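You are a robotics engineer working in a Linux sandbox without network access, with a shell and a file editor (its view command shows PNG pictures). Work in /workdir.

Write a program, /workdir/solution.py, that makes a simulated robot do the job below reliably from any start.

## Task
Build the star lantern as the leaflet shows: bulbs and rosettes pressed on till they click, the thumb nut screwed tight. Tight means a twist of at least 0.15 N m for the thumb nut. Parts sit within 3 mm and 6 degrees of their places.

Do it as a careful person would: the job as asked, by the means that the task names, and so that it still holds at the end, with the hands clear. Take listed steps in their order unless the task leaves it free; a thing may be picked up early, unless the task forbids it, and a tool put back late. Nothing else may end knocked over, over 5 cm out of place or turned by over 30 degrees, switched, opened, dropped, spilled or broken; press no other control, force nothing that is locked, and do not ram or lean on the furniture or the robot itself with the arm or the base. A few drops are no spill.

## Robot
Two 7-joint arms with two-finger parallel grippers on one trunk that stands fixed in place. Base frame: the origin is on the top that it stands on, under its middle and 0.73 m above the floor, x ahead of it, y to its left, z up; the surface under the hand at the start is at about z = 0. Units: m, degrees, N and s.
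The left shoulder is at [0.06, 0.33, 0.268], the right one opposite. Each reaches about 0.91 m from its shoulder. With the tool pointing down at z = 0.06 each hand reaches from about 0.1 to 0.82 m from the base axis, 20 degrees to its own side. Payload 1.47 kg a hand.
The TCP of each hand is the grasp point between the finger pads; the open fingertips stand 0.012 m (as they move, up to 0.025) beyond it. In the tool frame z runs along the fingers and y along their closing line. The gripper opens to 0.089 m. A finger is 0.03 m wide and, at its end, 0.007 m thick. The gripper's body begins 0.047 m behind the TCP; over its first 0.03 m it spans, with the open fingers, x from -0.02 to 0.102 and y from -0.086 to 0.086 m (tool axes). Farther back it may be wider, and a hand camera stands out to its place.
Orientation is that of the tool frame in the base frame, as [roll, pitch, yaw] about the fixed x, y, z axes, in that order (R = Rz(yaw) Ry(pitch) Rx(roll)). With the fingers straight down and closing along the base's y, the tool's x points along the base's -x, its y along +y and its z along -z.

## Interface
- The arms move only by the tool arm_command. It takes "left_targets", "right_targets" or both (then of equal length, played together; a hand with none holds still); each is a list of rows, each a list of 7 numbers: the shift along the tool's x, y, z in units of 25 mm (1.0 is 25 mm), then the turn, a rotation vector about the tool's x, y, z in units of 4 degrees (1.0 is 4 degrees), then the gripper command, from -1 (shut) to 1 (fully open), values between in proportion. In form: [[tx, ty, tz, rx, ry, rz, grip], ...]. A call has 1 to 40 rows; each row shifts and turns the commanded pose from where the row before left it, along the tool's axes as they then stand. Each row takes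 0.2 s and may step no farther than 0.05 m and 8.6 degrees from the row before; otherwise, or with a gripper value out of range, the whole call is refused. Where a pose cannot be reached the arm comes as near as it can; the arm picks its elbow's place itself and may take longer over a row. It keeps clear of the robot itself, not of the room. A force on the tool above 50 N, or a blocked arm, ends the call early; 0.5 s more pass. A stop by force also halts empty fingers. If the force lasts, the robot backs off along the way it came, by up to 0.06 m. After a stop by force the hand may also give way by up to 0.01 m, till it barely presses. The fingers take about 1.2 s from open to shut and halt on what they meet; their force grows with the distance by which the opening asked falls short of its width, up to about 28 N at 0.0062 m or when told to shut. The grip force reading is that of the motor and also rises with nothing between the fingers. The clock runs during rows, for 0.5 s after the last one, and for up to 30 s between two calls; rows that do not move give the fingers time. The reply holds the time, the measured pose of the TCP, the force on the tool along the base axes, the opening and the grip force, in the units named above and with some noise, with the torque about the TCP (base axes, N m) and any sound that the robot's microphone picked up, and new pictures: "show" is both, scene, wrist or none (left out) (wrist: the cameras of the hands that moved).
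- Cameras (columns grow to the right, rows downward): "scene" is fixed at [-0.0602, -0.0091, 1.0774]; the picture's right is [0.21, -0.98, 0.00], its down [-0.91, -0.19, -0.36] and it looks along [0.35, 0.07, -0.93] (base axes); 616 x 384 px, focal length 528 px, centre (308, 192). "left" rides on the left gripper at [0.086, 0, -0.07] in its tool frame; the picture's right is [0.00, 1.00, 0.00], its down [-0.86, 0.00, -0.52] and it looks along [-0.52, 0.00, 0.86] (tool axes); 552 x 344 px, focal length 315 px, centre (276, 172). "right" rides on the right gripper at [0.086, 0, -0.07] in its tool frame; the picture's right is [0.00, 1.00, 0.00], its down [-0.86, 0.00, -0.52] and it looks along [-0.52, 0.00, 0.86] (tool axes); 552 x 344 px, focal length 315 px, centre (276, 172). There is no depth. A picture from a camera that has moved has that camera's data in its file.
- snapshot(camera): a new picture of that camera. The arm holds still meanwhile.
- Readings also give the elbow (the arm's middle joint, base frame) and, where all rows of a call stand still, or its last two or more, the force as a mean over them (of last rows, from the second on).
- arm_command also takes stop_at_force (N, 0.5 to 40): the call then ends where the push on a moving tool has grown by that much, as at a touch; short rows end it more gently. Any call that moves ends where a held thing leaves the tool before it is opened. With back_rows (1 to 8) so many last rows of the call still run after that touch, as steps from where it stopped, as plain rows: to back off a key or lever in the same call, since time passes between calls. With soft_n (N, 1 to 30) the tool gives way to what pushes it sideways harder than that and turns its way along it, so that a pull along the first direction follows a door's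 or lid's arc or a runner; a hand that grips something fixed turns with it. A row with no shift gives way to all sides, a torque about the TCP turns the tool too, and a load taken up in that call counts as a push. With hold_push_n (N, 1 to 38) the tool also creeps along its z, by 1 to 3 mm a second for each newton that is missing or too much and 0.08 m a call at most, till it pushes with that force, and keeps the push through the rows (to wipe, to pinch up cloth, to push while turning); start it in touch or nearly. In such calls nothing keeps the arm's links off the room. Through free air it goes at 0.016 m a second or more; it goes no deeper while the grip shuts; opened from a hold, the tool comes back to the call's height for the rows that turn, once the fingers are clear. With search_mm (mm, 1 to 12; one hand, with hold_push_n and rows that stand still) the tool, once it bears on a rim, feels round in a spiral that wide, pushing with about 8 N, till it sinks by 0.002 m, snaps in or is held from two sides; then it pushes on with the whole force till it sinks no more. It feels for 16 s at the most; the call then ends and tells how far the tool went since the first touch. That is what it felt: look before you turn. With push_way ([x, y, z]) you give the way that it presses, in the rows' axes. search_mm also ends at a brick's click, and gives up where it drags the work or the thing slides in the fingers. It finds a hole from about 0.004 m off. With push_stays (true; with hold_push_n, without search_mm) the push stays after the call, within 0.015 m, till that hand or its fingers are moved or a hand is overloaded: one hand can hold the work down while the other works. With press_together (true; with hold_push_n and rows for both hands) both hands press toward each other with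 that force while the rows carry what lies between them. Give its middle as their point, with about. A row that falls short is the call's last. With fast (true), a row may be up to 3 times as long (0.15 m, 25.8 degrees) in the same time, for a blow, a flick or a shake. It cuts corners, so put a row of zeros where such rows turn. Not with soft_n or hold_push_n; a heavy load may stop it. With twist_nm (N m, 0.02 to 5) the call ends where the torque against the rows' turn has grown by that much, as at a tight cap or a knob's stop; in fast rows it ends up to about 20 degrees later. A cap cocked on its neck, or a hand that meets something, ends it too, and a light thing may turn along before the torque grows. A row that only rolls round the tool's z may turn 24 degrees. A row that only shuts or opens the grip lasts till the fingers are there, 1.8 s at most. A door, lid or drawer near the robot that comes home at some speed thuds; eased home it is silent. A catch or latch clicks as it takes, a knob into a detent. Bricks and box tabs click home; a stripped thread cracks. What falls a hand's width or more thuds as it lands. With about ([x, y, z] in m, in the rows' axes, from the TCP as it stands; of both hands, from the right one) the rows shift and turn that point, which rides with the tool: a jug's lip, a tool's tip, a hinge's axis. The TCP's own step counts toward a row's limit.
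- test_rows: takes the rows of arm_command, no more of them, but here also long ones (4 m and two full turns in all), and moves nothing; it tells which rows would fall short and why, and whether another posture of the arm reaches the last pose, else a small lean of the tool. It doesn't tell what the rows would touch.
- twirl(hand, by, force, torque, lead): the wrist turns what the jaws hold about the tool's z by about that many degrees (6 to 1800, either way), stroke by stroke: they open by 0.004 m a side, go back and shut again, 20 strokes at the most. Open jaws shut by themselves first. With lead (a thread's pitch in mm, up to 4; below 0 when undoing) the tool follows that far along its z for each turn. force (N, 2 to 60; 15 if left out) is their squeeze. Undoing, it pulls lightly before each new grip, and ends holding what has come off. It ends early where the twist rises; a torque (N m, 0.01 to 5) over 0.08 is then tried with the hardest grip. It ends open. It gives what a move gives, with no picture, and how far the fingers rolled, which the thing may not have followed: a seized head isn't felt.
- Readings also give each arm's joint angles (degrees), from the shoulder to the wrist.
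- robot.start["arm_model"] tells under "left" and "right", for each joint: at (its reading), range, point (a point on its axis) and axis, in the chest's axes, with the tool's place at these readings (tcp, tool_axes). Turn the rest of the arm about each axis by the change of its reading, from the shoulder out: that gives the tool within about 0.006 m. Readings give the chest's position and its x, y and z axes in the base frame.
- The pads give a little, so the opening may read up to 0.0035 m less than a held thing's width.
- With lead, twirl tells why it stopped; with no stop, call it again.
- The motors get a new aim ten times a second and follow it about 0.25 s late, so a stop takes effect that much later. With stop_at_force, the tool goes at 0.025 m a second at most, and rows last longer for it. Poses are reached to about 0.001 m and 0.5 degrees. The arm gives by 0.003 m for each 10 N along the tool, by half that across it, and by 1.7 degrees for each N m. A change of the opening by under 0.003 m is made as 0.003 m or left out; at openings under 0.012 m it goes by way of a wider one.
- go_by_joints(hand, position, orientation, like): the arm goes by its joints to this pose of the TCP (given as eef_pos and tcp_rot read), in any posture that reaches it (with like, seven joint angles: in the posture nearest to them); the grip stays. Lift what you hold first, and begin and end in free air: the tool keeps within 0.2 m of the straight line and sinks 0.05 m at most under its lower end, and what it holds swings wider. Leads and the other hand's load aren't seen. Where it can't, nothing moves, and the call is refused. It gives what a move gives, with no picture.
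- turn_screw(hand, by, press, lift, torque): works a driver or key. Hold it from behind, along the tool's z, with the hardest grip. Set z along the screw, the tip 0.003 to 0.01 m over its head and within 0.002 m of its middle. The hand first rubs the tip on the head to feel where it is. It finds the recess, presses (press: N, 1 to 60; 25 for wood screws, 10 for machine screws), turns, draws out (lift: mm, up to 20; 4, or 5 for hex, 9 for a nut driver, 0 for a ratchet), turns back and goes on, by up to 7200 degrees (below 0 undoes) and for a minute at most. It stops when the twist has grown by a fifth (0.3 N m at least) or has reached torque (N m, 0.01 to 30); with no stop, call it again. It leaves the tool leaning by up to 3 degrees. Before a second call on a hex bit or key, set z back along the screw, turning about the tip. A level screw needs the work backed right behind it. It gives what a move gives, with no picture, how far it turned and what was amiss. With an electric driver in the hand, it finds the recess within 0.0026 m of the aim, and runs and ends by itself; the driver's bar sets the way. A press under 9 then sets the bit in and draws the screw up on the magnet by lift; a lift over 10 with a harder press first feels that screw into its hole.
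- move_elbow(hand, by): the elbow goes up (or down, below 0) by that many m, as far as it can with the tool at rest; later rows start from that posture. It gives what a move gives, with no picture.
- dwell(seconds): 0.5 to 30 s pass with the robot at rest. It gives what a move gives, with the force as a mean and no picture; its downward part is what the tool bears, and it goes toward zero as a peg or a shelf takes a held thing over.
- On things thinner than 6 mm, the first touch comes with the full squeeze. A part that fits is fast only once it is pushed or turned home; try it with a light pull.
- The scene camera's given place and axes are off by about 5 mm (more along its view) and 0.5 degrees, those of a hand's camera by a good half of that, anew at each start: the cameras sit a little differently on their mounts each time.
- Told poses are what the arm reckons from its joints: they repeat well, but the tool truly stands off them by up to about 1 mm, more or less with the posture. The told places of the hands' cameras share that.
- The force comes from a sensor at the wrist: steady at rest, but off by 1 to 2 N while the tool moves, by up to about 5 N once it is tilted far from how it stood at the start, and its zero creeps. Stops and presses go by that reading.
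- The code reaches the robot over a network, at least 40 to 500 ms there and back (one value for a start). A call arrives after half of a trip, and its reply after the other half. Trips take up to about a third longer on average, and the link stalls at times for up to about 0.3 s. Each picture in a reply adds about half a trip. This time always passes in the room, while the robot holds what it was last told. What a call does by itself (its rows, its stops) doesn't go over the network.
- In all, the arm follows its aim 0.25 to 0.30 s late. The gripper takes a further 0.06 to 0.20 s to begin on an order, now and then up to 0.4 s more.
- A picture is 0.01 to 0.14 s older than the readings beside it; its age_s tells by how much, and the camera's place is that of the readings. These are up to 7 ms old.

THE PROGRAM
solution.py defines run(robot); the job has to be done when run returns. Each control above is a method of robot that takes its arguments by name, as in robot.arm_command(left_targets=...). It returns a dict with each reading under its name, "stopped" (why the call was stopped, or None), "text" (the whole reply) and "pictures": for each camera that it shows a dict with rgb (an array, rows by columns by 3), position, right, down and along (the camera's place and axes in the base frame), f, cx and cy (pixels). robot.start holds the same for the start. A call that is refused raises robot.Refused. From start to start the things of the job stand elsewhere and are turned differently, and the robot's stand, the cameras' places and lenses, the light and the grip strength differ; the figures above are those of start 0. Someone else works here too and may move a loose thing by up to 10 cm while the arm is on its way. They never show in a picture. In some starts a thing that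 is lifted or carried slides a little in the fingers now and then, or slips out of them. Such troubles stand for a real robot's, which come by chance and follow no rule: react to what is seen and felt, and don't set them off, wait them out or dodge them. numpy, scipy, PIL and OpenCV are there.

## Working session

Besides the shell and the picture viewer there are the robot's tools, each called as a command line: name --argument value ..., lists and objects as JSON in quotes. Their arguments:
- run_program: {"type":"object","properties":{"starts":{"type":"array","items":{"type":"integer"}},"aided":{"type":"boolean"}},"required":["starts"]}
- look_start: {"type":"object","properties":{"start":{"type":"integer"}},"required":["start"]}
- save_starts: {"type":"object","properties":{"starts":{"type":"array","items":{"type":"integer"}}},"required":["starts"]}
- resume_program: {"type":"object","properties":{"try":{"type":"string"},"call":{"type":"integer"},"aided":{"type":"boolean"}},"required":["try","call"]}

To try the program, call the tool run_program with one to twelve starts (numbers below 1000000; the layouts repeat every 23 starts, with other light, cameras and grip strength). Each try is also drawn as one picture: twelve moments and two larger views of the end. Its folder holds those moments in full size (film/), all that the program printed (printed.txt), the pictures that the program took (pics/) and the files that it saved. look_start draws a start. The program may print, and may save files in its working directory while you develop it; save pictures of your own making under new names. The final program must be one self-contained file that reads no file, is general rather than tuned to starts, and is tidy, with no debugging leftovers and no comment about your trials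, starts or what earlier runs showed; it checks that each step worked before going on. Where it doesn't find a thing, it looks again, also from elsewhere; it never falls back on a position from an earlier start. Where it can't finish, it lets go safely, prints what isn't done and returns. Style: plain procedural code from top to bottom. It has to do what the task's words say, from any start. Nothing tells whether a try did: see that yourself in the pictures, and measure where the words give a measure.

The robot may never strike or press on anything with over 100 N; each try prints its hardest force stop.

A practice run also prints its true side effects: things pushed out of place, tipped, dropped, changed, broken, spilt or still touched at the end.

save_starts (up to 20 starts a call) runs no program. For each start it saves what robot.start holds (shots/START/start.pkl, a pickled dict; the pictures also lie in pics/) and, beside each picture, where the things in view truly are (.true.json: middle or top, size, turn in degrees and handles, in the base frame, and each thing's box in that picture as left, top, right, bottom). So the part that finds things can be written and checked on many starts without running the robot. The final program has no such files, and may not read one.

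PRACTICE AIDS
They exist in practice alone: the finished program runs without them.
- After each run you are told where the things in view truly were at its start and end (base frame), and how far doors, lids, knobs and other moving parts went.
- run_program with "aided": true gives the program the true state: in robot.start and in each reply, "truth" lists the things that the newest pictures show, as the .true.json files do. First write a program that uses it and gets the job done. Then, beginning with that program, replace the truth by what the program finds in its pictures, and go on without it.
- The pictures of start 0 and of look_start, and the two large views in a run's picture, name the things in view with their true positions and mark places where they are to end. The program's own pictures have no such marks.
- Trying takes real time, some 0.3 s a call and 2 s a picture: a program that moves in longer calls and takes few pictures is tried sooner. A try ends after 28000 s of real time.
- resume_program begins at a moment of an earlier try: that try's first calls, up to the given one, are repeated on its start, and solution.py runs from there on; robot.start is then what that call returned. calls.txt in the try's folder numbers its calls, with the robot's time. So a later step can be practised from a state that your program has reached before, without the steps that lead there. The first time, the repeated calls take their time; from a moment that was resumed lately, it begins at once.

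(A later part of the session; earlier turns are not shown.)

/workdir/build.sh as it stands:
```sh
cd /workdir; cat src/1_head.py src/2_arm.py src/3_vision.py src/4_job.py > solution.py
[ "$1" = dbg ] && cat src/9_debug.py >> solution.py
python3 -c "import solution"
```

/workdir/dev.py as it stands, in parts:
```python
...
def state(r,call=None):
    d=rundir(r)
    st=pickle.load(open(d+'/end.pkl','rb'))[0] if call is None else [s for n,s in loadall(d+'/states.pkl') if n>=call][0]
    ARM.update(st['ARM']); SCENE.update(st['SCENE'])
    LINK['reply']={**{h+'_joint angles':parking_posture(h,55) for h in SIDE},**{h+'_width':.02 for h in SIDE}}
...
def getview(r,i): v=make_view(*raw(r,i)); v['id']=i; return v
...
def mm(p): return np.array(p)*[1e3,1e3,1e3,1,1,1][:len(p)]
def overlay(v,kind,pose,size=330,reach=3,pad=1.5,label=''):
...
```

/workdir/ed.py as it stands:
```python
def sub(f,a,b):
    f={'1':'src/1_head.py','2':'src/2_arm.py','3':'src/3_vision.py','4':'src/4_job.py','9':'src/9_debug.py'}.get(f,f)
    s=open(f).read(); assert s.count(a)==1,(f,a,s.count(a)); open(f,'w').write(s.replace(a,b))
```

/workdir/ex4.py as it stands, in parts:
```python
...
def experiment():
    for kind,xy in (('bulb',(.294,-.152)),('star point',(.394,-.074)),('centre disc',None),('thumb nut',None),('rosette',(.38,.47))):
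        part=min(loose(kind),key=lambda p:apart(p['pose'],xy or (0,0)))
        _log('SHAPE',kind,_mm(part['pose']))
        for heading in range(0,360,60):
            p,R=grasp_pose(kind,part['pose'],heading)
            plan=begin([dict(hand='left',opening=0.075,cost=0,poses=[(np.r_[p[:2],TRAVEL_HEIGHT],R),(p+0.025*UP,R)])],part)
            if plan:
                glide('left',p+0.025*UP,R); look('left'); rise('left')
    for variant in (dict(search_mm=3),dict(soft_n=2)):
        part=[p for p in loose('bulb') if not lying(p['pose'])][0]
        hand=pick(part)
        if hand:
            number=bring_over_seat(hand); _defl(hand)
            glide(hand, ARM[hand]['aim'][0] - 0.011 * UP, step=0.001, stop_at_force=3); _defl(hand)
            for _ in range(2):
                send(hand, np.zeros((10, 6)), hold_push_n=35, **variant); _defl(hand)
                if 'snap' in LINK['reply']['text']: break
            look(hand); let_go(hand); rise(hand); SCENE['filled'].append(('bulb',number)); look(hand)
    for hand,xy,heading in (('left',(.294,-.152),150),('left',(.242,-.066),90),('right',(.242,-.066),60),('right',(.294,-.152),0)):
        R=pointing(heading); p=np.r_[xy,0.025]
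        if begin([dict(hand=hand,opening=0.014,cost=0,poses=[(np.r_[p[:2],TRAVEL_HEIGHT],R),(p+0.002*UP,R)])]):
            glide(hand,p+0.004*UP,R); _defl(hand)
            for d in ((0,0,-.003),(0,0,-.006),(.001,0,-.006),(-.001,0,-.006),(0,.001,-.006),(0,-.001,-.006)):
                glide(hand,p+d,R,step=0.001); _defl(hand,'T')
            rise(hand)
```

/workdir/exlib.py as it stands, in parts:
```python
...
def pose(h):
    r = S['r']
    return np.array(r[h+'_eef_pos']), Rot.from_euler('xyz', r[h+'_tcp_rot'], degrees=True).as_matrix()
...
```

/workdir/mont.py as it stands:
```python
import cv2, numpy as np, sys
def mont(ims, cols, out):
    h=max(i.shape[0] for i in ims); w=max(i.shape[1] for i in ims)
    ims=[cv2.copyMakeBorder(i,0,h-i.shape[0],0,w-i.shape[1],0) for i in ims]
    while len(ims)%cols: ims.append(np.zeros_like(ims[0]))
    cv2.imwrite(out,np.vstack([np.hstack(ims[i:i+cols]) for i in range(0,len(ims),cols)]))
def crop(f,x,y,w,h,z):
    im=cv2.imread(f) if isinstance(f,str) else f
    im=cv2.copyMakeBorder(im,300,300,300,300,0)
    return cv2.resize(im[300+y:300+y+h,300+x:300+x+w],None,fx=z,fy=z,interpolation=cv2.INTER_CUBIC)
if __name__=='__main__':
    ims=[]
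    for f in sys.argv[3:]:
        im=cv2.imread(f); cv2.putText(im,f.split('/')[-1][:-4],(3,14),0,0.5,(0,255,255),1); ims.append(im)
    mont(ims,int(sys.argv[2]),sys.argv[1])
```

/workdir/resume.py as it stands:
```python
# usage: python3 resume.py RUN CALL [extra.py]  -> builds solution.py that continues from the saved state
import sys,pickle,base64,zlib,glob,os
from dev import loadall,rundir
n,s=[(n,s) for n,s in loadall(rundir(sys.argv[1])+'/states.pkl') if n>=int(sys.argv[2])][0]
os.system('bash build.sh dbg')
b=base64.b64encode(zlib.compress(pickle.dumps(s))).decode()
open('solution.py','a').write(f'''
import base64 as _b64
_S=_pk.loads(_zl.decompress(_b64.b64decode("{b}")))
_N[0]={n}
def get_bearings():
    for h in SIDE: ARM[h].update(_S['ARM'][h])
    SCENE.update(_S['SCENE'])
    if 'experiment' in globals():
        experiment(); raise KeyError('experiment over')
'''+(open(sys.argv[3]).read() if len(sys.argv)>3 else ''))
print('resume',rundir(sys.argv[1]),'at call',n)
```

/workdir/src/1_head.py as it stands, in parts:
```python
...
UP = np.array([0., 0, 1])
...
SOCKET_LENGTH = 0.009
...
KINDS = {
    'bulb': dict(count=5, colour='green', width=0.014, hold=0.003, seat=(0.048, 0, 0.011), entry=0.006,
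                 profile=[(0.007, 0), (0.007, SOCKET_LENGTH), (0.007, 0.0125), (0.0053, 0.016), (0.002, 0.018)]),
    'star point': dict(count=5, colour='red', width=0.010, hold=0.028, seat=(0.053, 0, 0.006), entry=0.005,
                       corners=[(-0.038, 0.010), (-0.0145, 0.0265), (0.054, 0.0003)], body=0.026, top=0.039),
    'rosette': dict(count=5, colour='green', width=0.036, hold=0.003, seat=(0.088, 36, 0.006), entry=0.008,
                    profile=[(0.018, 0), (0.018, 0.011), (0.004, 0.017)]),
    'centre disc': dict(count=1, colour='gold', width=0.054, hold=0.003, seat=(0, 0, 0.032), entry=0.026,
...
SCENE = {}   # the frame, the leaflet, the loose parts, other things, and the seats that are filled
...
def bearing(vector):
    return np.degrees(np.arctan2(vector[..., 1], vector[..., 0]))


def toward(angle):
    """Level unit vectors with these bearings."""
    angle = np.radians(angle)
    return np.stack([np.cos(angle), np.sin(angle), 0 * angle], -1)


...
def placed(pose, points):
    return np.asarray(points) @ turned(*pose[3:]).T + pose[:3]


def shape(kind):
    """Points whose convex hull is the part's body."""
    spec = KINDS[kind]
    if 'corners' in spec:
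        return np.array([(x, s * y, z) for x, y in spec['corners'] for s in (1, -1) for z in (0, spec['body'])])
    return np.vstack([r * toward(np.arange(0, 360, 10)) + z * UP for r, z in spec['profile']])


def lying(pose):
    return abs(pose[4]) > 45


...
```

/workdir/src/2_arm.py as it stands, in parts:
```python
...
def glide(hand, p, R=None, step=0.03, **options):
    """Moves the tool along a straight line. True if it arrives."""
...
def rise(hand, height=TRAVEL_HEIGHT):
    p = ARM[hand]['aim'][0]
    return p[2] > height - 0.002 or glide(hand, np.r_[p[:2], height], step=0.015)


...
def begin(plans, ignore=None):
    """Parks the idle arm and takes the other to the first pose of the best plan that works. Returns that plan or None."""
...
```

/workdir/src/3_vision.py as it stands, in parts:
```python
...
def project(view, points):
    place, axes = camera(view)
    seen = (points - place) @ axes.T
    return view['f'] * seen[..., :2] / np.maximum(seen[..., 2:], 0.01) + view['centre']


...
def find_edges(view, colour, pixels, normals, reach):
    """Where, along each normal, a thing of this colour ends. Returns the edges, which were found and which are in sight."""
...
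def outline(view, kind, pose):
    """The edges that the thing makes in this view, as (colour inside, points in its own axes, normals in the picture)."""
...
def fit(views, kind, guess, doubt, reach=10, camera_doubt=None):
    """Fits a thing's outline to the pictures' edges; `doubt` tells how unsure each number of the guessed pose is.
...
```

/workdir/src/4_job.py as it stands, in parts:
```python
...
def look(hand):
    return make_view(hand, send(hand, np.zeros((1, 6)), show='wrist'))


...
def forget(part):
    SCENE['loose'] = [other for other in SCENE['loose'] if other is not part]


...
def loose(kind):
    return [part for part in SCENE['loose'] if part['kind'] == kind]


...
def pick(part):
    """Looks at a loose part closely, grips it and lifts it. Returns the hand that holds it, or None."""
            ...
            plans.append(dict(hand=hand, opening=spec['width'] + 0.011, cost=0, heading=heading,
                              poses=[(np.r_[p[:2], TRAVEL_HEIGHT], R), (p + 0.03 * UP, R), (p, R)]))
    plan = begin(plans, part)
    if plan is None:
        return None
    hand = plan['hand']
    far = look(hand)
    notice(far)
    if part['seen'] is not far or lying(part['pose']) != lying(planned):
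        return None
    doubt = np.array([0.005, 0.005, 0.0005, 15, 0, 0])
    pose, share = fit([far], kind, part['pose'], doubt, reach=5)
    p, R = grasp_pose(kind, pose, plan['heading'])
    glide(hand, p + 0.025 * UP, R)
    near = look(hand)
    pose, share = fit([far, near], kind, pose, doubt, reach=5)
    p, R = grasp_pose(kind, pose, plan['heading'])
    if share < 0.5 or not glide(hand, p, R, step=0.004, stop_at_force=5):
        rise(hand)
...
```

View /workdir/v/a.png

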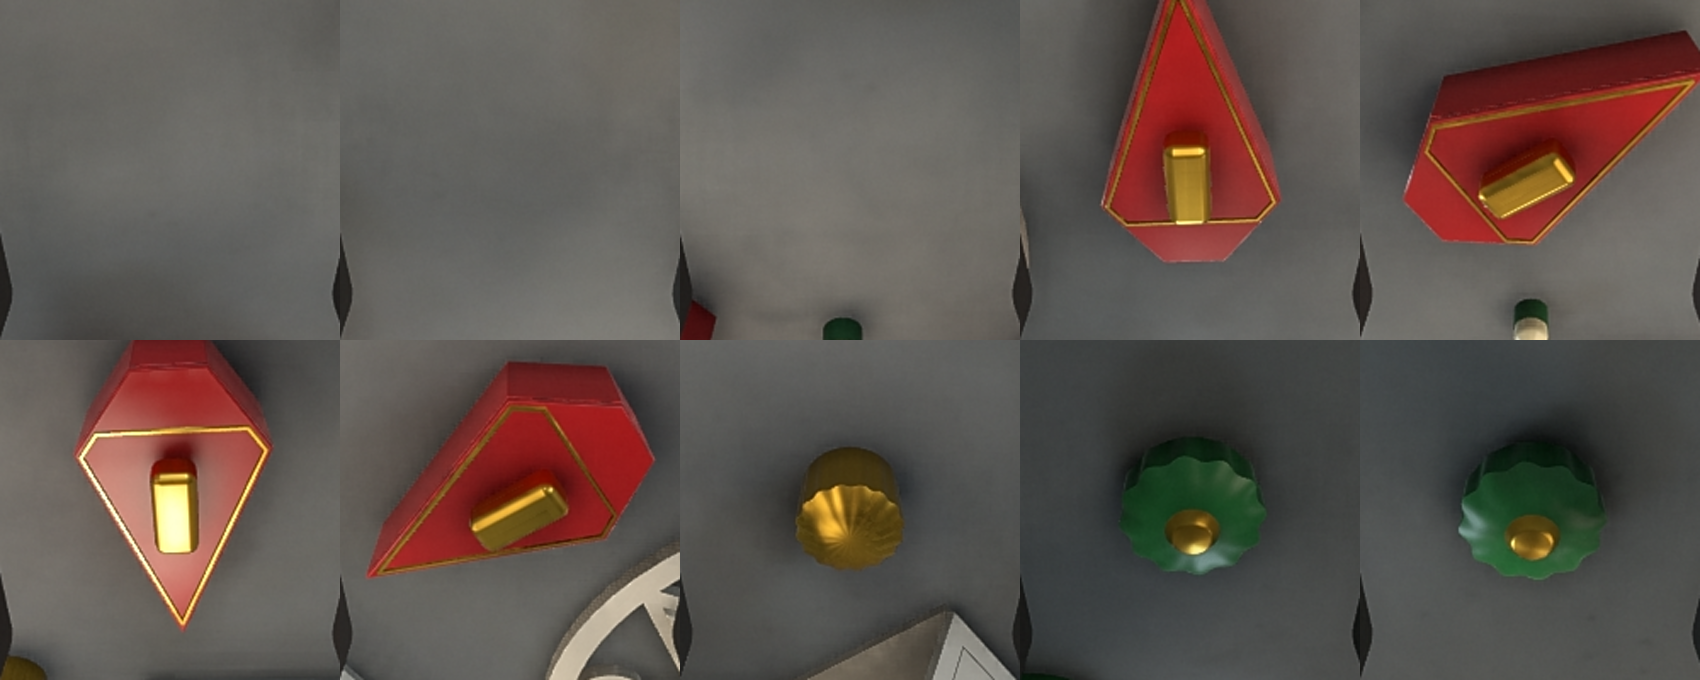

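```bash
cd /workdir && cat > t12.py <<'E'
from dev import *
def sdist(H,E):
    H=H.astype(float); A=H;B=np.roll(H,-1,0); n=(B-A)[:,::-1]*[1,-1]; n/=np.linalg.norm(n,axis=1,keepdims=True)
    return np.max(np.einsum('ijk,jk->ij',E[:,None]-A,n),1)
def shapefit(views,kind,pose,setp,p0,sig):
    x=np.r_[pose[:2]*1000,pose[3],p0]
    def P(x): setp(x[3:]/1000); return np.array([x[0]/1000,x[1]/1000,pose[2],x[2],0,0])
    for span in (12,8,5,3,3):
        po=P(x); M=[]
        for v in views:
            E=[]
            for c,Q,N in outline(v,kind,po):
                if kind=='bulb' and np.allclose(Q[:,2],SOCKET_LENGTH): continue
                e,f,_=find_edges(v,c,project(v,placed(po,Q)),N,span); E.append(e[f])
            M.append(np.vstack(E))
        def res(x):
            po=P(x); out=[]
            for v,E in zip(views,M):
                U=project(v,placed(po,shape(kind))); out.append(sdist(U[cv2.convexHull(U.astype('f4'),returnPoints=False)[:,0]],E))
            return np.r_[np.concatenate(out),(x[3:]-p0)/sig]
        s=least_squares(res,x,loss='cauchy',f_scale=span/4,diff_step=None,x_scale=1); x=s.x
    print(kind,x.round(2).tolist(),'rms',np.sqrt(np.mean(np.minimum(s.fun**2,4))).round(2),len(s.fun))
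    po=P(x)
    for v in views:
        q,sh=fit([v],kind,po,np.array([.003,.003,0,5,0,0]),reach=5); d=(q-po)[:3]; f=toward(bearing(v['place']-po[:3]))
        print('   ',v['id'],'toward cam %.2f side %.2f yaw %.1f share %.2f'%(1e3*d@f,1e3*d@np.cross(UP,f),q[3]-po[3],sh))
    return po
if __name__=='__main__':
    state('006_start0',117); r='007_start0'; print(mm(SCENE['frame']))
    z=SCENE['frame'][2]
    V=[getview(r,i) for i in range(6,11)]
    def sp(p): KINDS['star point'].update(corners=[tuple(p[0:2]),tuple(p[2:4]),tuple(p[4:6])],body=p[6])
    a=shapefit(V,'star point',np.array([.405,-.073,z,7,0,0]),sp,np.array([-38,10,-14.5,26.5,54,.3,26]),2)
    ims=[overlay(v,'star point',a,420,pad=1.15) for v in V[:4]]
    V=[getview(r,i) for i in range(12,16)]
    def sp(p): KINDS['rosette']['profile']=[(p[0],0),(p[1],p[2]),(.004,.017)]
    a=shapefit(V,'rosette',np.array([.38,.469,z,0,0,0]),sp,np.array([18,18,11]),3)
    ims+=[overlay(v,'rosette',a,420,pad=1.3) for v in V]
    mont(ims,4,'v/a.png')
E
python3 t12.py
```

```text
[341.3  96.1   0.3   5.7   0.    0. ]
star point [404.93, -72.73, 8.59, -38.03, 9.55, -14.64, 26.27, 54.17, 0.09, 26.68] rms 0.51 416
    6 toward cam -0.05 side 0.00 yaw -0.1 share 0.97
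    7 toward cam 0.07 side -0.13 yaw -0.2 share 0.98
    8 toward cam 0.03 side -0.04 yaw 0.3 share 0.50
    9 toward cam -0.04 side 0.07 yaw 0.2 share 0.94
    10 toward cam -0.01 side -0.00 yaw -0.1 share 1.00
rosette [380.39, 469.5, -7.81, 18.19, 18.97, 11.08] rms 0.9 352
    12 toward cam 0.04 side 0.04 yaw 1.5 share 0.83
    13 toward cam 0.05 side -0.09 yaw 1.1 share 0.73
    14 toward cam -0.06 side -0.17 yaw 0.6 share 0.82
    15 toward cam 0.07 side -0.00 yaw -0.2 share 0.80
```

View /workdir/v/a.png

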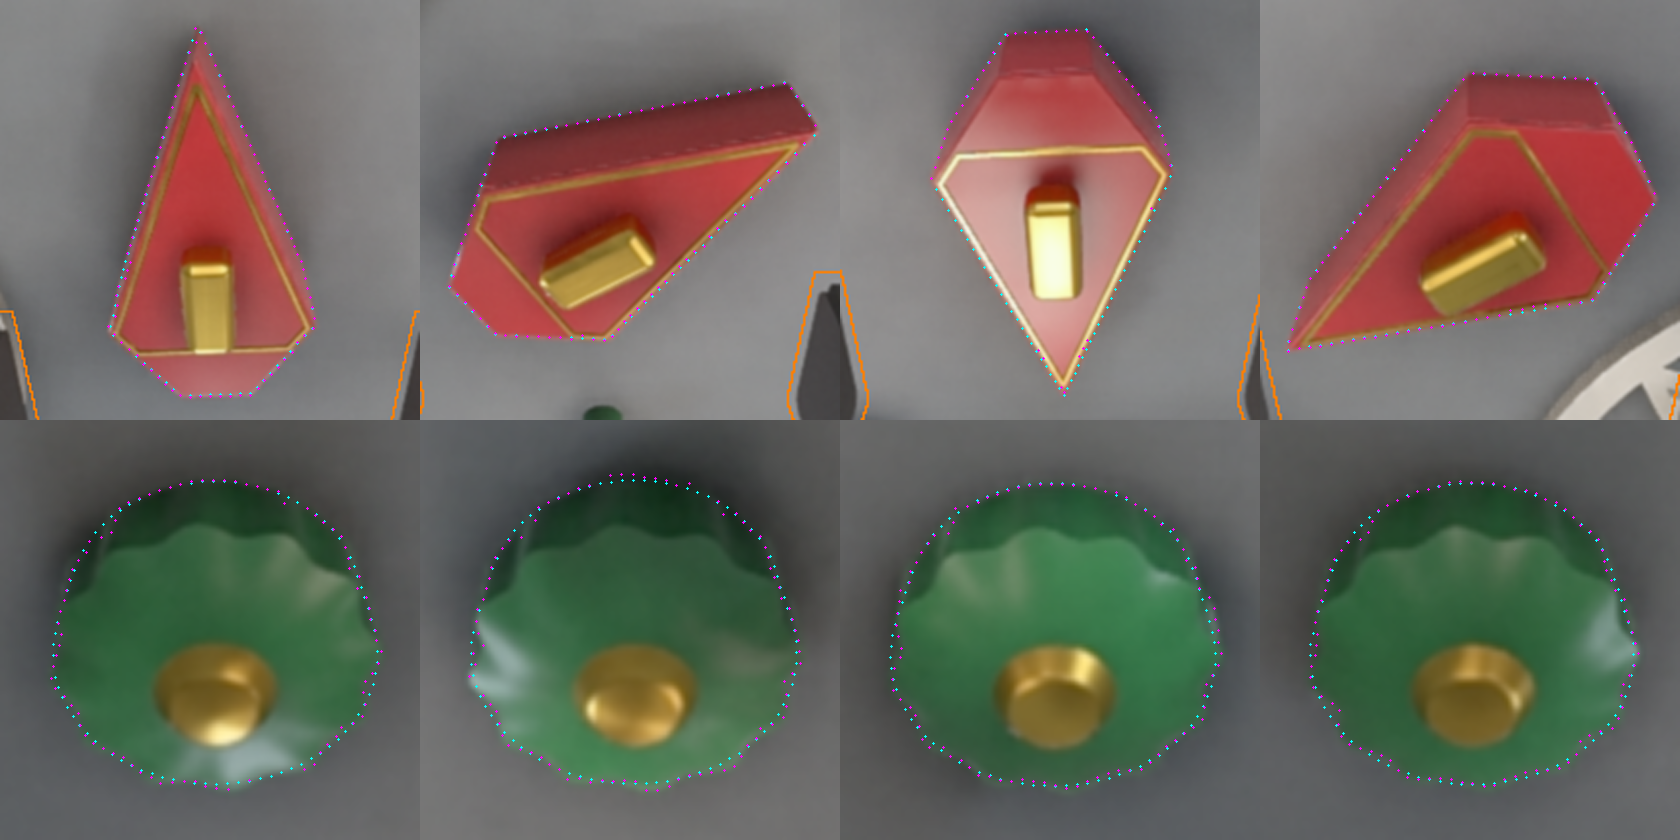

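```bash
cd /workdir && python3 - <<'E'
from ed import sub
sub('1','corners=[(-0.038, 0.010), (-0.0145, 0.0265), (0.054, 0.0003)], body=0.026,','corners=[(-0.038, 0.0095), (-0.0146, 0.0263), (0.0542, 0.0001)], body=0.0266,')
sub('1','profile=[(0.018, 0), (0.018, 0.011), (0.004, 0.017)]','profile=[(0.0182, 0), (0.019, 0.0111), (0.004, 0.017)]')
sub('4','''    if part['seen'] is not far or lying(part['pose']) != lying(planned):
        return None
    doubt = np.array([0.005, 0.005, 0.0005, 15, 0, 0])''','''    if part['seen'] is not far:
        forget(part)
    if part['seen'] is not far or lying(part['pose']) != lying(planned):
        return None
    doubt = np.array([0.005, 0.005, 0.0005, 15, 0, 0])''')
s=open('ex4.py').read()
s=s.replace("(('bulb',(.294,-.152)),('star point',(.394,-.074)),('centre disc',None),('thumb nut',None),('rosette',(.38,.47)))","(('bulb',(.242,-.066)),('centre disc',None),('thumb nut',None))")
s=s.replace("""plan=begin([dict(hand='left',opening=0.075,""","""h='left' if kind=='bulb' else 'right'
            plan=begin([dict(hand=h,opening=KINDS[kind]['width']+.02,""").replace("glide('left',p+0.025*UP,R); look('left'); rise('left')","look(h); glide(h,p+0.025*UP,R); look(h); rise(h)")
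s=s.replace("""        part=[p for p in loose('bulb') if not lying(p['pose'])][0]
        hand=pick(part)
""","""        hand=None
        for _ in range(3):
            parts=[p for p in loose('bulb') if not lying(p['pose'])]
            hand=hand or (parts and pick(parts[0]))
""")
open('ex4.py','w').write(s)
E
python3 resume.py 006_start0 117 ex4.py
```

```text
resume runs/006_start0 at call 117
```

resume_program --try "006_start0" --call 117

```text
start 0: the program ran to its end; ended at 500 s after 193 calls; force stops 4, the hardest at 53 N; side effects: none; picture: runs/008_start0/film.png
truly, at the start (base frame, m): lantern frame middle [0.35, 0.098, 0.029], turned -84.0 degrees; star point middle [0.383, -0.225, 0.019], turned 2.0 degrees; star point middle [0.132, -0.033, 0.019], turned -92.0 degrees; star point middle [0.273, -0.361, 0.019], turned -167.0 degrees; star point middle [0.412, -0.071, 0.019], turned 8.0 degrees; star point middle [0.166, -0.156, 0.019], turned -110.0 degrees; centre disc middle [0.398, -0.372, 0.006], turned 48.0 degrees; rosette middle [0.234, 0.292, 0.009], turned -133.0 degrees; plug-in bulb middle [0.216, 0.229, 0.007], turned 48.0 degrees; rosette middle [0.514, 0.468, 0.009], turned -152.0 degrees; plug-in bulb middle [0.126, 0.199, 0.007], turned 57.0 degrees; rosette middle [0.38, 0.469, 0.009], turned -144.0 degrees; plug-in bulb middle [0.429, 0.358, 0.007], turned 37.0 degrees; rosette middle [0.088, 0.13, 0.009], turned -43.0 degrees; plug-in bulb middle [0.39, 0.319, 0.007], turned -23.0 degrees; rosette middle [0.438, 0.268, 0.009], turned -88.0 degrees
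truly, at the end (base frame, m): lantern frame middle [0.273, 0.114, 0.029], turned -87.0 degrees; star point middle [0.383, -0.225, 0.019], turned 2.0 degrees; star point middle [0.132, -0.033, 0.019], turned -92.0 degrees; star point middle [0.273, -0.361, 0.019], turned -167.0 degrees; star point middle [0.412, -0.071, 0.019], turned 8.0 degrees; star point middle [0.166, -0.156, 0.019], turned -110.0 degrees; rosette middle [0.234, 0.292, 0.009], turned -133.0 degrees; plug-in bulb middle [0.216, 0.229, 0.007], turned 48.0 degrees; rosette middle [0.514, 0.468, 0.009], turned -152.0 degrees; plug-in bulb middle [0.126, 0.199, 0.007], turned 57.0 degrees; rosette middle [0.38, 0.469, 0.009], turned -144.0 degrees; plug-in bulb middle [0.368, 0.037, 0.007], turned -97.0 degrees; rosette middle [0.088, 0.13, 0.009], turned -43.0 degrees; plug-in bulb middle [0.348, 0.145, 0.009], turned 19.0 degrees; rosette middle [0.438, 0.268, 0.009], turned -88.0 degrees; thumb nut middle [0.523, -0.129, 0.012], turned 2.0 degrees
Traceback (most recent call last):
  File "solution.py", line 1017, in run
    try: _run(_Spy(robot))
         ~~~~^^^^^^^^^^^^^
  File "solution.py", line 943, in run
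    get_bearings()
    ~~~~~~~~~~~~^^
  File "solution.py", line 1029, in get_bearings
    experiment(); raise KeyError('experiment over')
                  ^^^^^^^^^^^^^^^^^^^^^^^^^^^^^^^^^
KeyError: 'experiment over'

filled 2 cpu 4
```

```bash
cd /workdir && grep -E 'SHAPE|view|PICK|picked' runs/008_start0/log.txt | cut -c13-80 | tr '\n' ';' | sed 's/  */ /g'; echo; grep -E 'DEFL|hold_push|fit' runs/008_start0/log.txt | cut -c13-260
```

```text
SHAPE bulb [237. -70. 0. 0. 0. 0.]; view 1 left; view 2 left; view 3 left; view 4 left; view 5 left; view 6 left; view 7 left; view 8 left; view 9 left; view 10 left;SHAPE centre disc [ 396.7 -370.6 0. 0. 0. 0. ]; view 11 right; view 12 right; view 13 right; view 14 right; view 15 right; view 16 right; view 17 right; view 18 right;SHAPE thumb nut [ 522.8 -128.9 0. 0. 0. 0. ]; view 19 right; view 20 right; view 21 right; view 22 right; view 23 right; view 24 right; view 25 right; view 26 right; view 27 right; view 28 right;PICK bulb [ 293.5 -153.9 0. 0. 0. 0. ]; view 29 left; view 30 left; view 31 left; picked left [ 0.3 0.3 28.4]; view 32 left; view 33 left; view 34 left; view 35 left;PICK bulb [237. -70. 0. 0. 0. 0.]; view 36 left; view 37 left; view 38 left; picked left [-0.2 0.5 27.6]; view 39 left; view 40 left; view 41 left; view 42 left;
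   fit bulb [29] [ 295.5 -151.3   -0.   -13.3    0.     0. ] moved [ -0.5   2.   -0.  -13.3   0.    0. ] share 0.82
   fit bulb [29, 30] [ 295.4 -151.4    0.1   -1.4    0.     0. ] moved [-0.1 -0.1  0.2 11.9  0.   0. ] share 0.77
   fit bulb [31] [ 295.8 -151.5    0.1   -1.4    0.     0. ] moved [-0.3 -0.1  0.  -0.   0.   0. ] share 0.66
   fit frame [32] [342.   88.1  -1.3   3.3   0.    0. ] moved [ 0.7 -7.9 -1.6 -2.4  0.   0. ] share 0.08
   fit frame [33] [339.4  99.4  -0.9   5.2   0.    0. ] moved [-1.9  3.3 -1.2 -0.6  0.   0. ] share 0.06
   fit bulb [33] [360.7  51.7  22.2   4.3   0.2  -0.2] moved [ 0.1 -0.2  0.   0.1  0.   0. ] share 0.62
DEFL  left [-0.04, 0.16, -0.56] [-0.09, -0.11, -0.1] [-0.1, 0.0, -0.5] [0.01, -0.04, 0.01] [45.9, 8.0, -3.2, 141.7, 0.9, 30.1, -42.1] [-179.9, -0.1, -84.1]
DEFL  left [0.36, -0.44, 0.44] [-0.09, -0.11, -0.1] [0.1, -0.1, -0.3] [-0.01, -0.04, 0.02] [45.8, 9.8, -3.0, 141.8, 1.1, 28.3, -42.2] [-179.9, -0.1, -84.1]
    . arm_c l [360.8  53.2  31.6] F [-3.1, -2.1, 7.8] w 14.0  {'hold_push_n': 35, 'search_mm': 3} the left tool went since the first touch: [-0.0007, 0.0005, -0.0031]
DEFL  left [0.0, 0.0, 0.0] [0.0, 0.0, 0.0] [-3.1, -2.1, 7.8] [0.05, -0.04, 0.03] [43.8, 10.7, -1.1, 141.8, 0.7, 27.6, -43.9] [179.9, -0.1, -86.0]
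    . arm_c l [365.1  55.9  31.5] F [-5.6, 3.8, 11.5] w 14.0  {'hold_push_n': 35, 'search_mm': 3} the left tool went since the first touch: [0.0043, 0.0027, -0.0001]
DEFL  left [0.0, 0.0, 0.0] [0.0, 0.0, 0.0] [-5.6, 3.8, 11.5] [0.12, 0.12, 0.06] [41.5, 11.0, 0.4, 141.1, 0.5, 28.3, -44.0] [179.5, 0.1, -85.5]
   fit bulb [36] [242.3 -66.7   0.  -15.9   0.    0. ] moved [ -0.3   2.2   0.  -15.9   0.    0. ] share 0.83
   fit bulb [36, 37] [242.2 -67.    0.8 -30.7   0.    0. ] moved [ -0.1  -0.3   0.8 -14.8   0.    0. ] share 0.82
   fit bulb [38] [241.9 -66.8   0.8 -30.7   0.    0. ] moved [-0.5  0.2  0.   0.1  0.   0. ] share 0.61
   fit frame [39] [343.3 100.   -0.9   7.7   0.    0. ] moved [ 2.1  3.9 -1.2  1.9  0.   0. ] share 0.05
   fit frame [40] [339.2  94.5  -1.3   0.6   0.    0. ] moved [-2.1 -1.5 -1.7 -5.1  0.   0. ] share 0.10
   fit bulb [40] [351.4 142.2  23.1 -24.7   0.1   0.1] moved [ 0.2 -0.1  0.   0.   0.   0. ] share 0.58
DEFL  left [0.31, -1.48, 0.58] [0.11, -0.09, -0.0] [-0.1, 0.0, -0.5] [0.0, -0.03, -0.01] [34.0, -1.5, -1.3, 154.0, -0.3, 27.5, -51.0] [-179.9, 0.1, -84.0]
DEFL  left [0.01, -1.08, 0.78] [0.11, -0.09, -0.0] [-0.2, 0.0, -0.6] [-0.01, -0.03, 0.0] [33.9, 0.5, -1.2, 154.3, -0.2, 25.2, -51.1] [-179.9, 0.1, -84.0]
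    . arm_c l [352.3 142.9  31.5] F [-0.3, 0.0, 32.0] w 14.0  {'hold_push_n': 35, 'soft_n': 2} 
DEFL  left [0.0, 0.0, 0.0] [0.0, 0.0, 0.0] [-0.3, 0.0, 32.0] [0.04, 0.05, 0.0] [33.6, 1.6, -1.0, 154.3, 0.2, 24.1, -51.5] [180.0, 0.0, -84.0]
    . arm_c l [352.3 142.9  31.5] F [-0.1, 1.9, 36.5] w 14.0  {'hold_push_n': 35, 'soft_n': 2} 
DEFL  left [0.0, 0.0, 0.0] [0.0, 0.0, 0.0] [-0.1, 1.9, 36.5] [0.07, 0.08, -0.03] [33.6, 1.6, -1.0, 154.3, 0.1, 24.0, -51.5] [180.0, 0.0, -84.0]
DEFL  left [0.8, -0.3, -0.1] [-0.09, 0.05, -0.0] [-0.5, -0.4, -0.3] [0.05, -0.08, 0.0] [61.2, 29.2, 3.0, 113.0, -2.2, 37.8, -144.4] [-179.9, 0.0, 150.0]
DEFL T left [0.6, -0.4, 3.8] [-0.05, -0.09, 0.1] [-2.1, 4.4, 8.0] [0.06, -0.03, 0.01] [61.3, 29.6, 3.0, 113.0, -2.4, 37.4, -144.2] [-180.0, 0.1, 150.1]
DEFL T left [0.0, 0.0, 0.0] [0.0, 0.0, 0.0] [-3.6, 7.3, 13.9] [0.16, -0.01, 0.02] [61.3, 29.6, 3.0, 112.9, -2.5, 37.5, -144.1] [-180.0, 0.1, 150.1]
DEFL T left [0.0, 0.0, 0.0] [0.0, 0.0, 0.0] [-7.7, 12.4, 27.3] [0.4, 0.03, 0.07] [61.3, 29.7, 3.0, 112.8, -2.7, 37.6, -143.9] [179.8, 0.1, 150.1]
DEFL T left [0.0, 0.0, 0.0] [0.0, 0.0, 0.0] [-6.5, 10.6, 36.2] [0.64, 0.29, 0.01] [61.0, 29.9, 3.4, 112.5, -2.6, 37.2, -143.9] [-179.7, 0.3, 150.1]
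DEFL T left [0.0, 0.0, 0.0] [0.0, 0.0, 0.0] [-7.9, 8.5, 44.1] [0.65, 0.37, 0.1] [60.7, 29.9, 3.6, 112.7, -2.6, 37.1, -143.9] [-179.6, 0.3, 150.1]
DEFL T left [0.0, 0.0, 0.0] [0.0, 0.0, 0.0] [0.1, -0.1, -0.8] [0.0, -0.01, 0.0] [60.3, 30.0, 4.0, 112.3, -3.1, 37.5, -143.6] [-179.7, 0.1, 150.2]
DEFL  left [-0.3, -0.1, 0.4] [0.1, 0.3, 0.0] [0.4, 0.1, -0.3] [-0.02, 0.04, 0.01] [63.0, 14.9, 2.3, 135.9, -0.8, 29.4, 155.8] [-179.7, -0.1, 90.0]
DEFL T left [0.3, -0.3, 3.5] [0.0, 0.2, 0.0] [-1.2, 3.5, 6.8] [-0.01, 0.0, 0.0] [63.0, 15.5, 2.2, 136.0, -0.8, 28.6, 155.8] [-179.8, 0.0, 90.0]
DEFL T left [0.0, 0.0, 0.0] [0.0, 0.0, 0.0] [-1.3, 7.1, 13.9] [0.04, 0.03, -0.01] [63.0, 15.5, 2.1, 136.0, -0.8, 28.6, 155.8] [-179.8, 0.0, 90.0]
DEFL T left [0.0, 0.0, 0.0] [0.0, 0.0, 0.0] [-5.8, 14.1, 31.0] [0.18, 0.39, -0.01] [62.8, 15.6, 2.2, 135.9, -0.6, 28.6, 155.5] [-179.7, 0.0, 90.0]
DEFL T left [0.0, 0.0, 0.0] [0.0, 0.0, 0.0] [-5.1, 19.0, 43.8] [0.34, 0.42, -0.07] [63.0, 15.5, 2.2, 136.0, -0.9, 28.5, 155.8] [-179.9, 0.1, 90.0]
DEFL T left [0.0, 0.0, 0.0] [0.0, 0.0, 0.0] [-0.2, 1.4, 2.4] [-0.02, -0.03, 0.02] [63.0, 15.5, 2.1, 135.9, -0.8, 28.7, 155.7] [-179.8, 0.0, 90.0]
DEFL T left [0.0, 0.0, 0.0] [0.0, 0.0, 0.0] [-0.9, 6.7, 14.3] [0.08, 0.03, 0.0] [63.1, 15.5, 2.0, 136.0, -1.0, 28.5, 156.0] [-180.0, 0.1, 90.0]
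DEFL  right [-0.1, -0.5, 0.3] [0.05, 0.09, 0.0] [0.6, -0.4, 0.4] [0.06, 0.09, 0.01] [53.1, -2.2, 2.3, 159.6, 0.5, 22.5, -5.1] [-179.9, 0.0, 60.0]
DEFL T right [0.5, -0.1, 3.4] [0.09, -0.05, 0.1] [-1.7, -3.4, 9.1] [-0.01, 0.09, 0.0] [53.1, -1.2, 2.3, 159.6, 0.2, 21.5, -4.9] [-180.0, -0.1, 60.1]
DEFL T right [0.0, 0.0, 0.0] [0.0, 0.0, 0.0] [-3.8, -6.4, 17.8] [-0.06, 0.12, 0.0] [53.0, -1.2, 2.3, 159.6, 0.3, 21.6, -5.0] [-180.0, -0.1, 60.1]
DEFL T right [0.0, 0.0, 0.0] [0.0, 0.0, 0.0] [-7.9, -13.6, 37.6] [-0.13, 0.2, 0.18] [52.9, -1.2, 2.4, 159.6, 0.5, 21.6, -5.0] [-179.9, 0.0, 59.9]
DEFL T right [0.0, 0.0, 0.0] [0.0, 0.0, 0.0] [0.2, -0.8, 1.6] [0.08, 0.05, 0.02] [52.8, -1.2, 2.6, 159.5, 0.1, 21.7, -4.6] [-180.0, 0.0, 60.0]
DEFL T right [0.0, 0.0, 0.0] [0.0, 0.0, 0.0] [-3.1, -8.4, 18.9] [-0.02, 0.08, 0.05] [52.8, -1.2, 2.7, 159.5, 0.0, 21.6, -4.4] [179.9, 0.0, 59.9]
DEFL T right [0.0, 0.0, 0.0] [0.0, 0.0, 0.0] [-6.2, -12.9, 37.1] [-0.18, 0.17, 0.04] [52.7, -1.2, 2.7, 159.6, -0.2, 21.5, -4.2] [179.9, -0.1, 59.9]
DEFL  right [-0.1, 0.8, -0.2] [-0.4, 0.1, -0.2] [0.3, -0.7, 0.3] [0.1, 0.05, 0.03] [34.1, -6.3, 3.6, 164.4, 0.3, 22.2, 37.5] [179.6, 0.1, -0.2]
DEFL T right [0.9, 1.3, 3.4] [-0.2, 0.0, -0.1] [-3.9, -0.5, 8.9] [0.14, 0.11, 0.02] [34.0, -5.3, 3.6, 164.4, 0.6, 21.0, 37.2] [179.8, 0.0, -0.1]
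DEFL T right [0.0, 0.0, 0.0] [0.0, 0.0, 0.0] [-4.6, -2.3, 16.6] [0.04, 0.18, 0.03] [34.0, -5.3, 3.7, 164.4, 0.3, 21.0, 37.4] [179.8, -0.1, -0.1]
DEFL T right [0.0, 0.0, 0.0] [0.0, 0.0, 0.0] [-12.1, -4.2, 37.0] [-0.21, 0.29, -0.02] [33.9, -5.3, 3.7, 164.5, 0.9, 20.8, 36.8] [-180.0, 0.0, -0.1]
DEFL T right [0.0, 0.0, 0.0] [0.0, 0.0, 0.0] [0.1, -0.6, 1.9] [0.08, 0.01, 0.01] [33.8, -5.3, 3.7, 164.4, 1.3, 20.9, 36.4] [-179.9, 0.1, -0.2]
DEFL T right [0.0, 0.0, 0.0] [0.0, 0.0, 0.0] [-0.6, -4.0, 16.1] [-0.1, 0.16, 0.05] [33.8, -5.4, 3.8, 164.5, 1.1, 20.7, 36.7] [-179.9, -0.1, -0.1]
DEFL T right [0.0, 0.0, 0.0] [0.0, 0.0, 0.0] [-7.0, -3.7, 34.7] [-0.15, 0.32, -0.02] [33.7, -5.4, 3.8, 164.6, 1.3, 20.6, 36.4] [-179.8, -0.1, -0.1]
```

```bash
cd /workdir
cat > t13.py <<'E'
from t12 import *
state('006_start0',117); r='008_start0'
z=.0003; ims=[]
V=[getview(r,i) for i in range(1,11)]
def sp(p): KINDS['bulb']['profile']=[(p[0],0),(p[0],SOCKET_LENGTH),(p[1],p[2]),(p[3],p[4]),(p[5],p[6])]
a=shapefit(V,'bulb',np.array([.2422,-.0668,z,0,0,0]),sp,np.array([7,7,12.5,5.3,16,2,18]),.5)
ims+=[overlay(v,'bulb',a,300,pad=1.3) for v in V[1:8:2]]+[overlay(getview(r,38),'bulb',np.array([.2419,-.0668,z,0,0,0]),300,pad=1.3)]
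V=[getview(r,i) for i in range(11,19)]
def sp(p): KINDS['centre disc']['profile']=[(p[0],0),(p[1],p[2])]
a=shapefit(V,'centre disc',np.array([.397,-.371,z,0,0,0]),sp,np.array([27,27,12]),3)
ims+=[overlay(v,'centre disc',a,300,pad=1.3) for v in V[1:6]]
V=[getview(r,i) for i in range(19,29)]
def sp(p): KINDS['thumb nut']['profile']=[(p[0],0),(p[1],p[2]),(.004,.023)]
a=shapefit(V,'thumb nut',np.array([.523,-.129,z,0,0,0]),sp,np.array([13.3,13.3,18]),3)
ims+=[overlay(v,'thumb nut',a,300,pad=1.3) for v in V[1:6]]
mont(ims,5,'v/a.png')
E
python3 t13.py
```

```text
bulb [242.21, -66.65, -1.8, 6.95, 6.45, 13.83, 5.06, 15.67, 2.0, 18.0] rms 0.4 717
    1 toward cam -0.10 side -0.14 yaw -0.4 share 0.80
    2 toward cam -0.21 side 0.12 yaw -0.6 share 0.89
    3 toward cam -0.22 side -0.02 yaw -1.0 share 0.77
    4 toward cam 0.14 side -0.13 yaw 1.8 share 0.88
    5 toward cam -0.12 side 0.18 yaw 0.9 share 0.78
    6 toward cam 0.02 side -0.35 yaw -0.1 share 0.85
    7 toward cam -0.11 side 0.17 yaw -0.4 share 0.77
    8 toward cam -0.03 side -0.11 yaw 0.3 share 0.79
    9 toward cam 0.10 side -0.04 yaw -2.3 share 0.77
    10 toward cam 0.15 side -0.03 yaw -1.3 share 0.88
centre disc [398.62, -371.58, 2.9, 27.03, 27.0, 10.68] rms 0.44 707
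    11 toward cam -0.13 side 0.02 yaw 0.2 share 1.00
    12 toward cam -0.06 side 0.05 yaw -0.6 share 1.00
    13 toward cam -0.57 side 0.10 yaw -0.0 share 0.91
    14 toward cam 0.27 side 0.07 yaw -0.2 share 1.00
    15 toward cam -0.20 side 0.22 yaw -1.7 share 0.90
    16 toward cam -0.10 side 0.13 yaw 0.8 share 0.99
    17 toward cam 0.29 side 0.19 yaw 2.8 share 0.97
    18 toward cam 0.05 side 0.17 yaw -3.0 share 1.00
thumb nut [522.99, -128.82, 2.6, 13.6, 13.43, 18.06] rms 0.69 848
    19 toward cam -0.04 side -0.06 yaw 1.6 share 0.91
    20 toward cam 0.02 side 0.40 yaw -0.0 share 0.92
    21 toward cam -0.09 side 0.16 yaw 4.2 share 0.68
    22 toward cam 0.16 side 0.03 yaw 1.6 share 0.87
    23 toward cam -0.09 side -0.08 yaw -5.0 share 0.94
    24 toward cam 0.33 side 0.16 yaw 0.0 share 0.97
    25 toward cam -0.02 side -0.04 yaw 1.1 share 0.84
    26 toward cam 0.32 side 0.13 yaw 3.4 share 0.86
    27 toward cam 0.05 side 0.03 yaw -0.4 share 0.84
    28 toward cam 0.10 side 0.14 yaw -0.1 share 0.88
```

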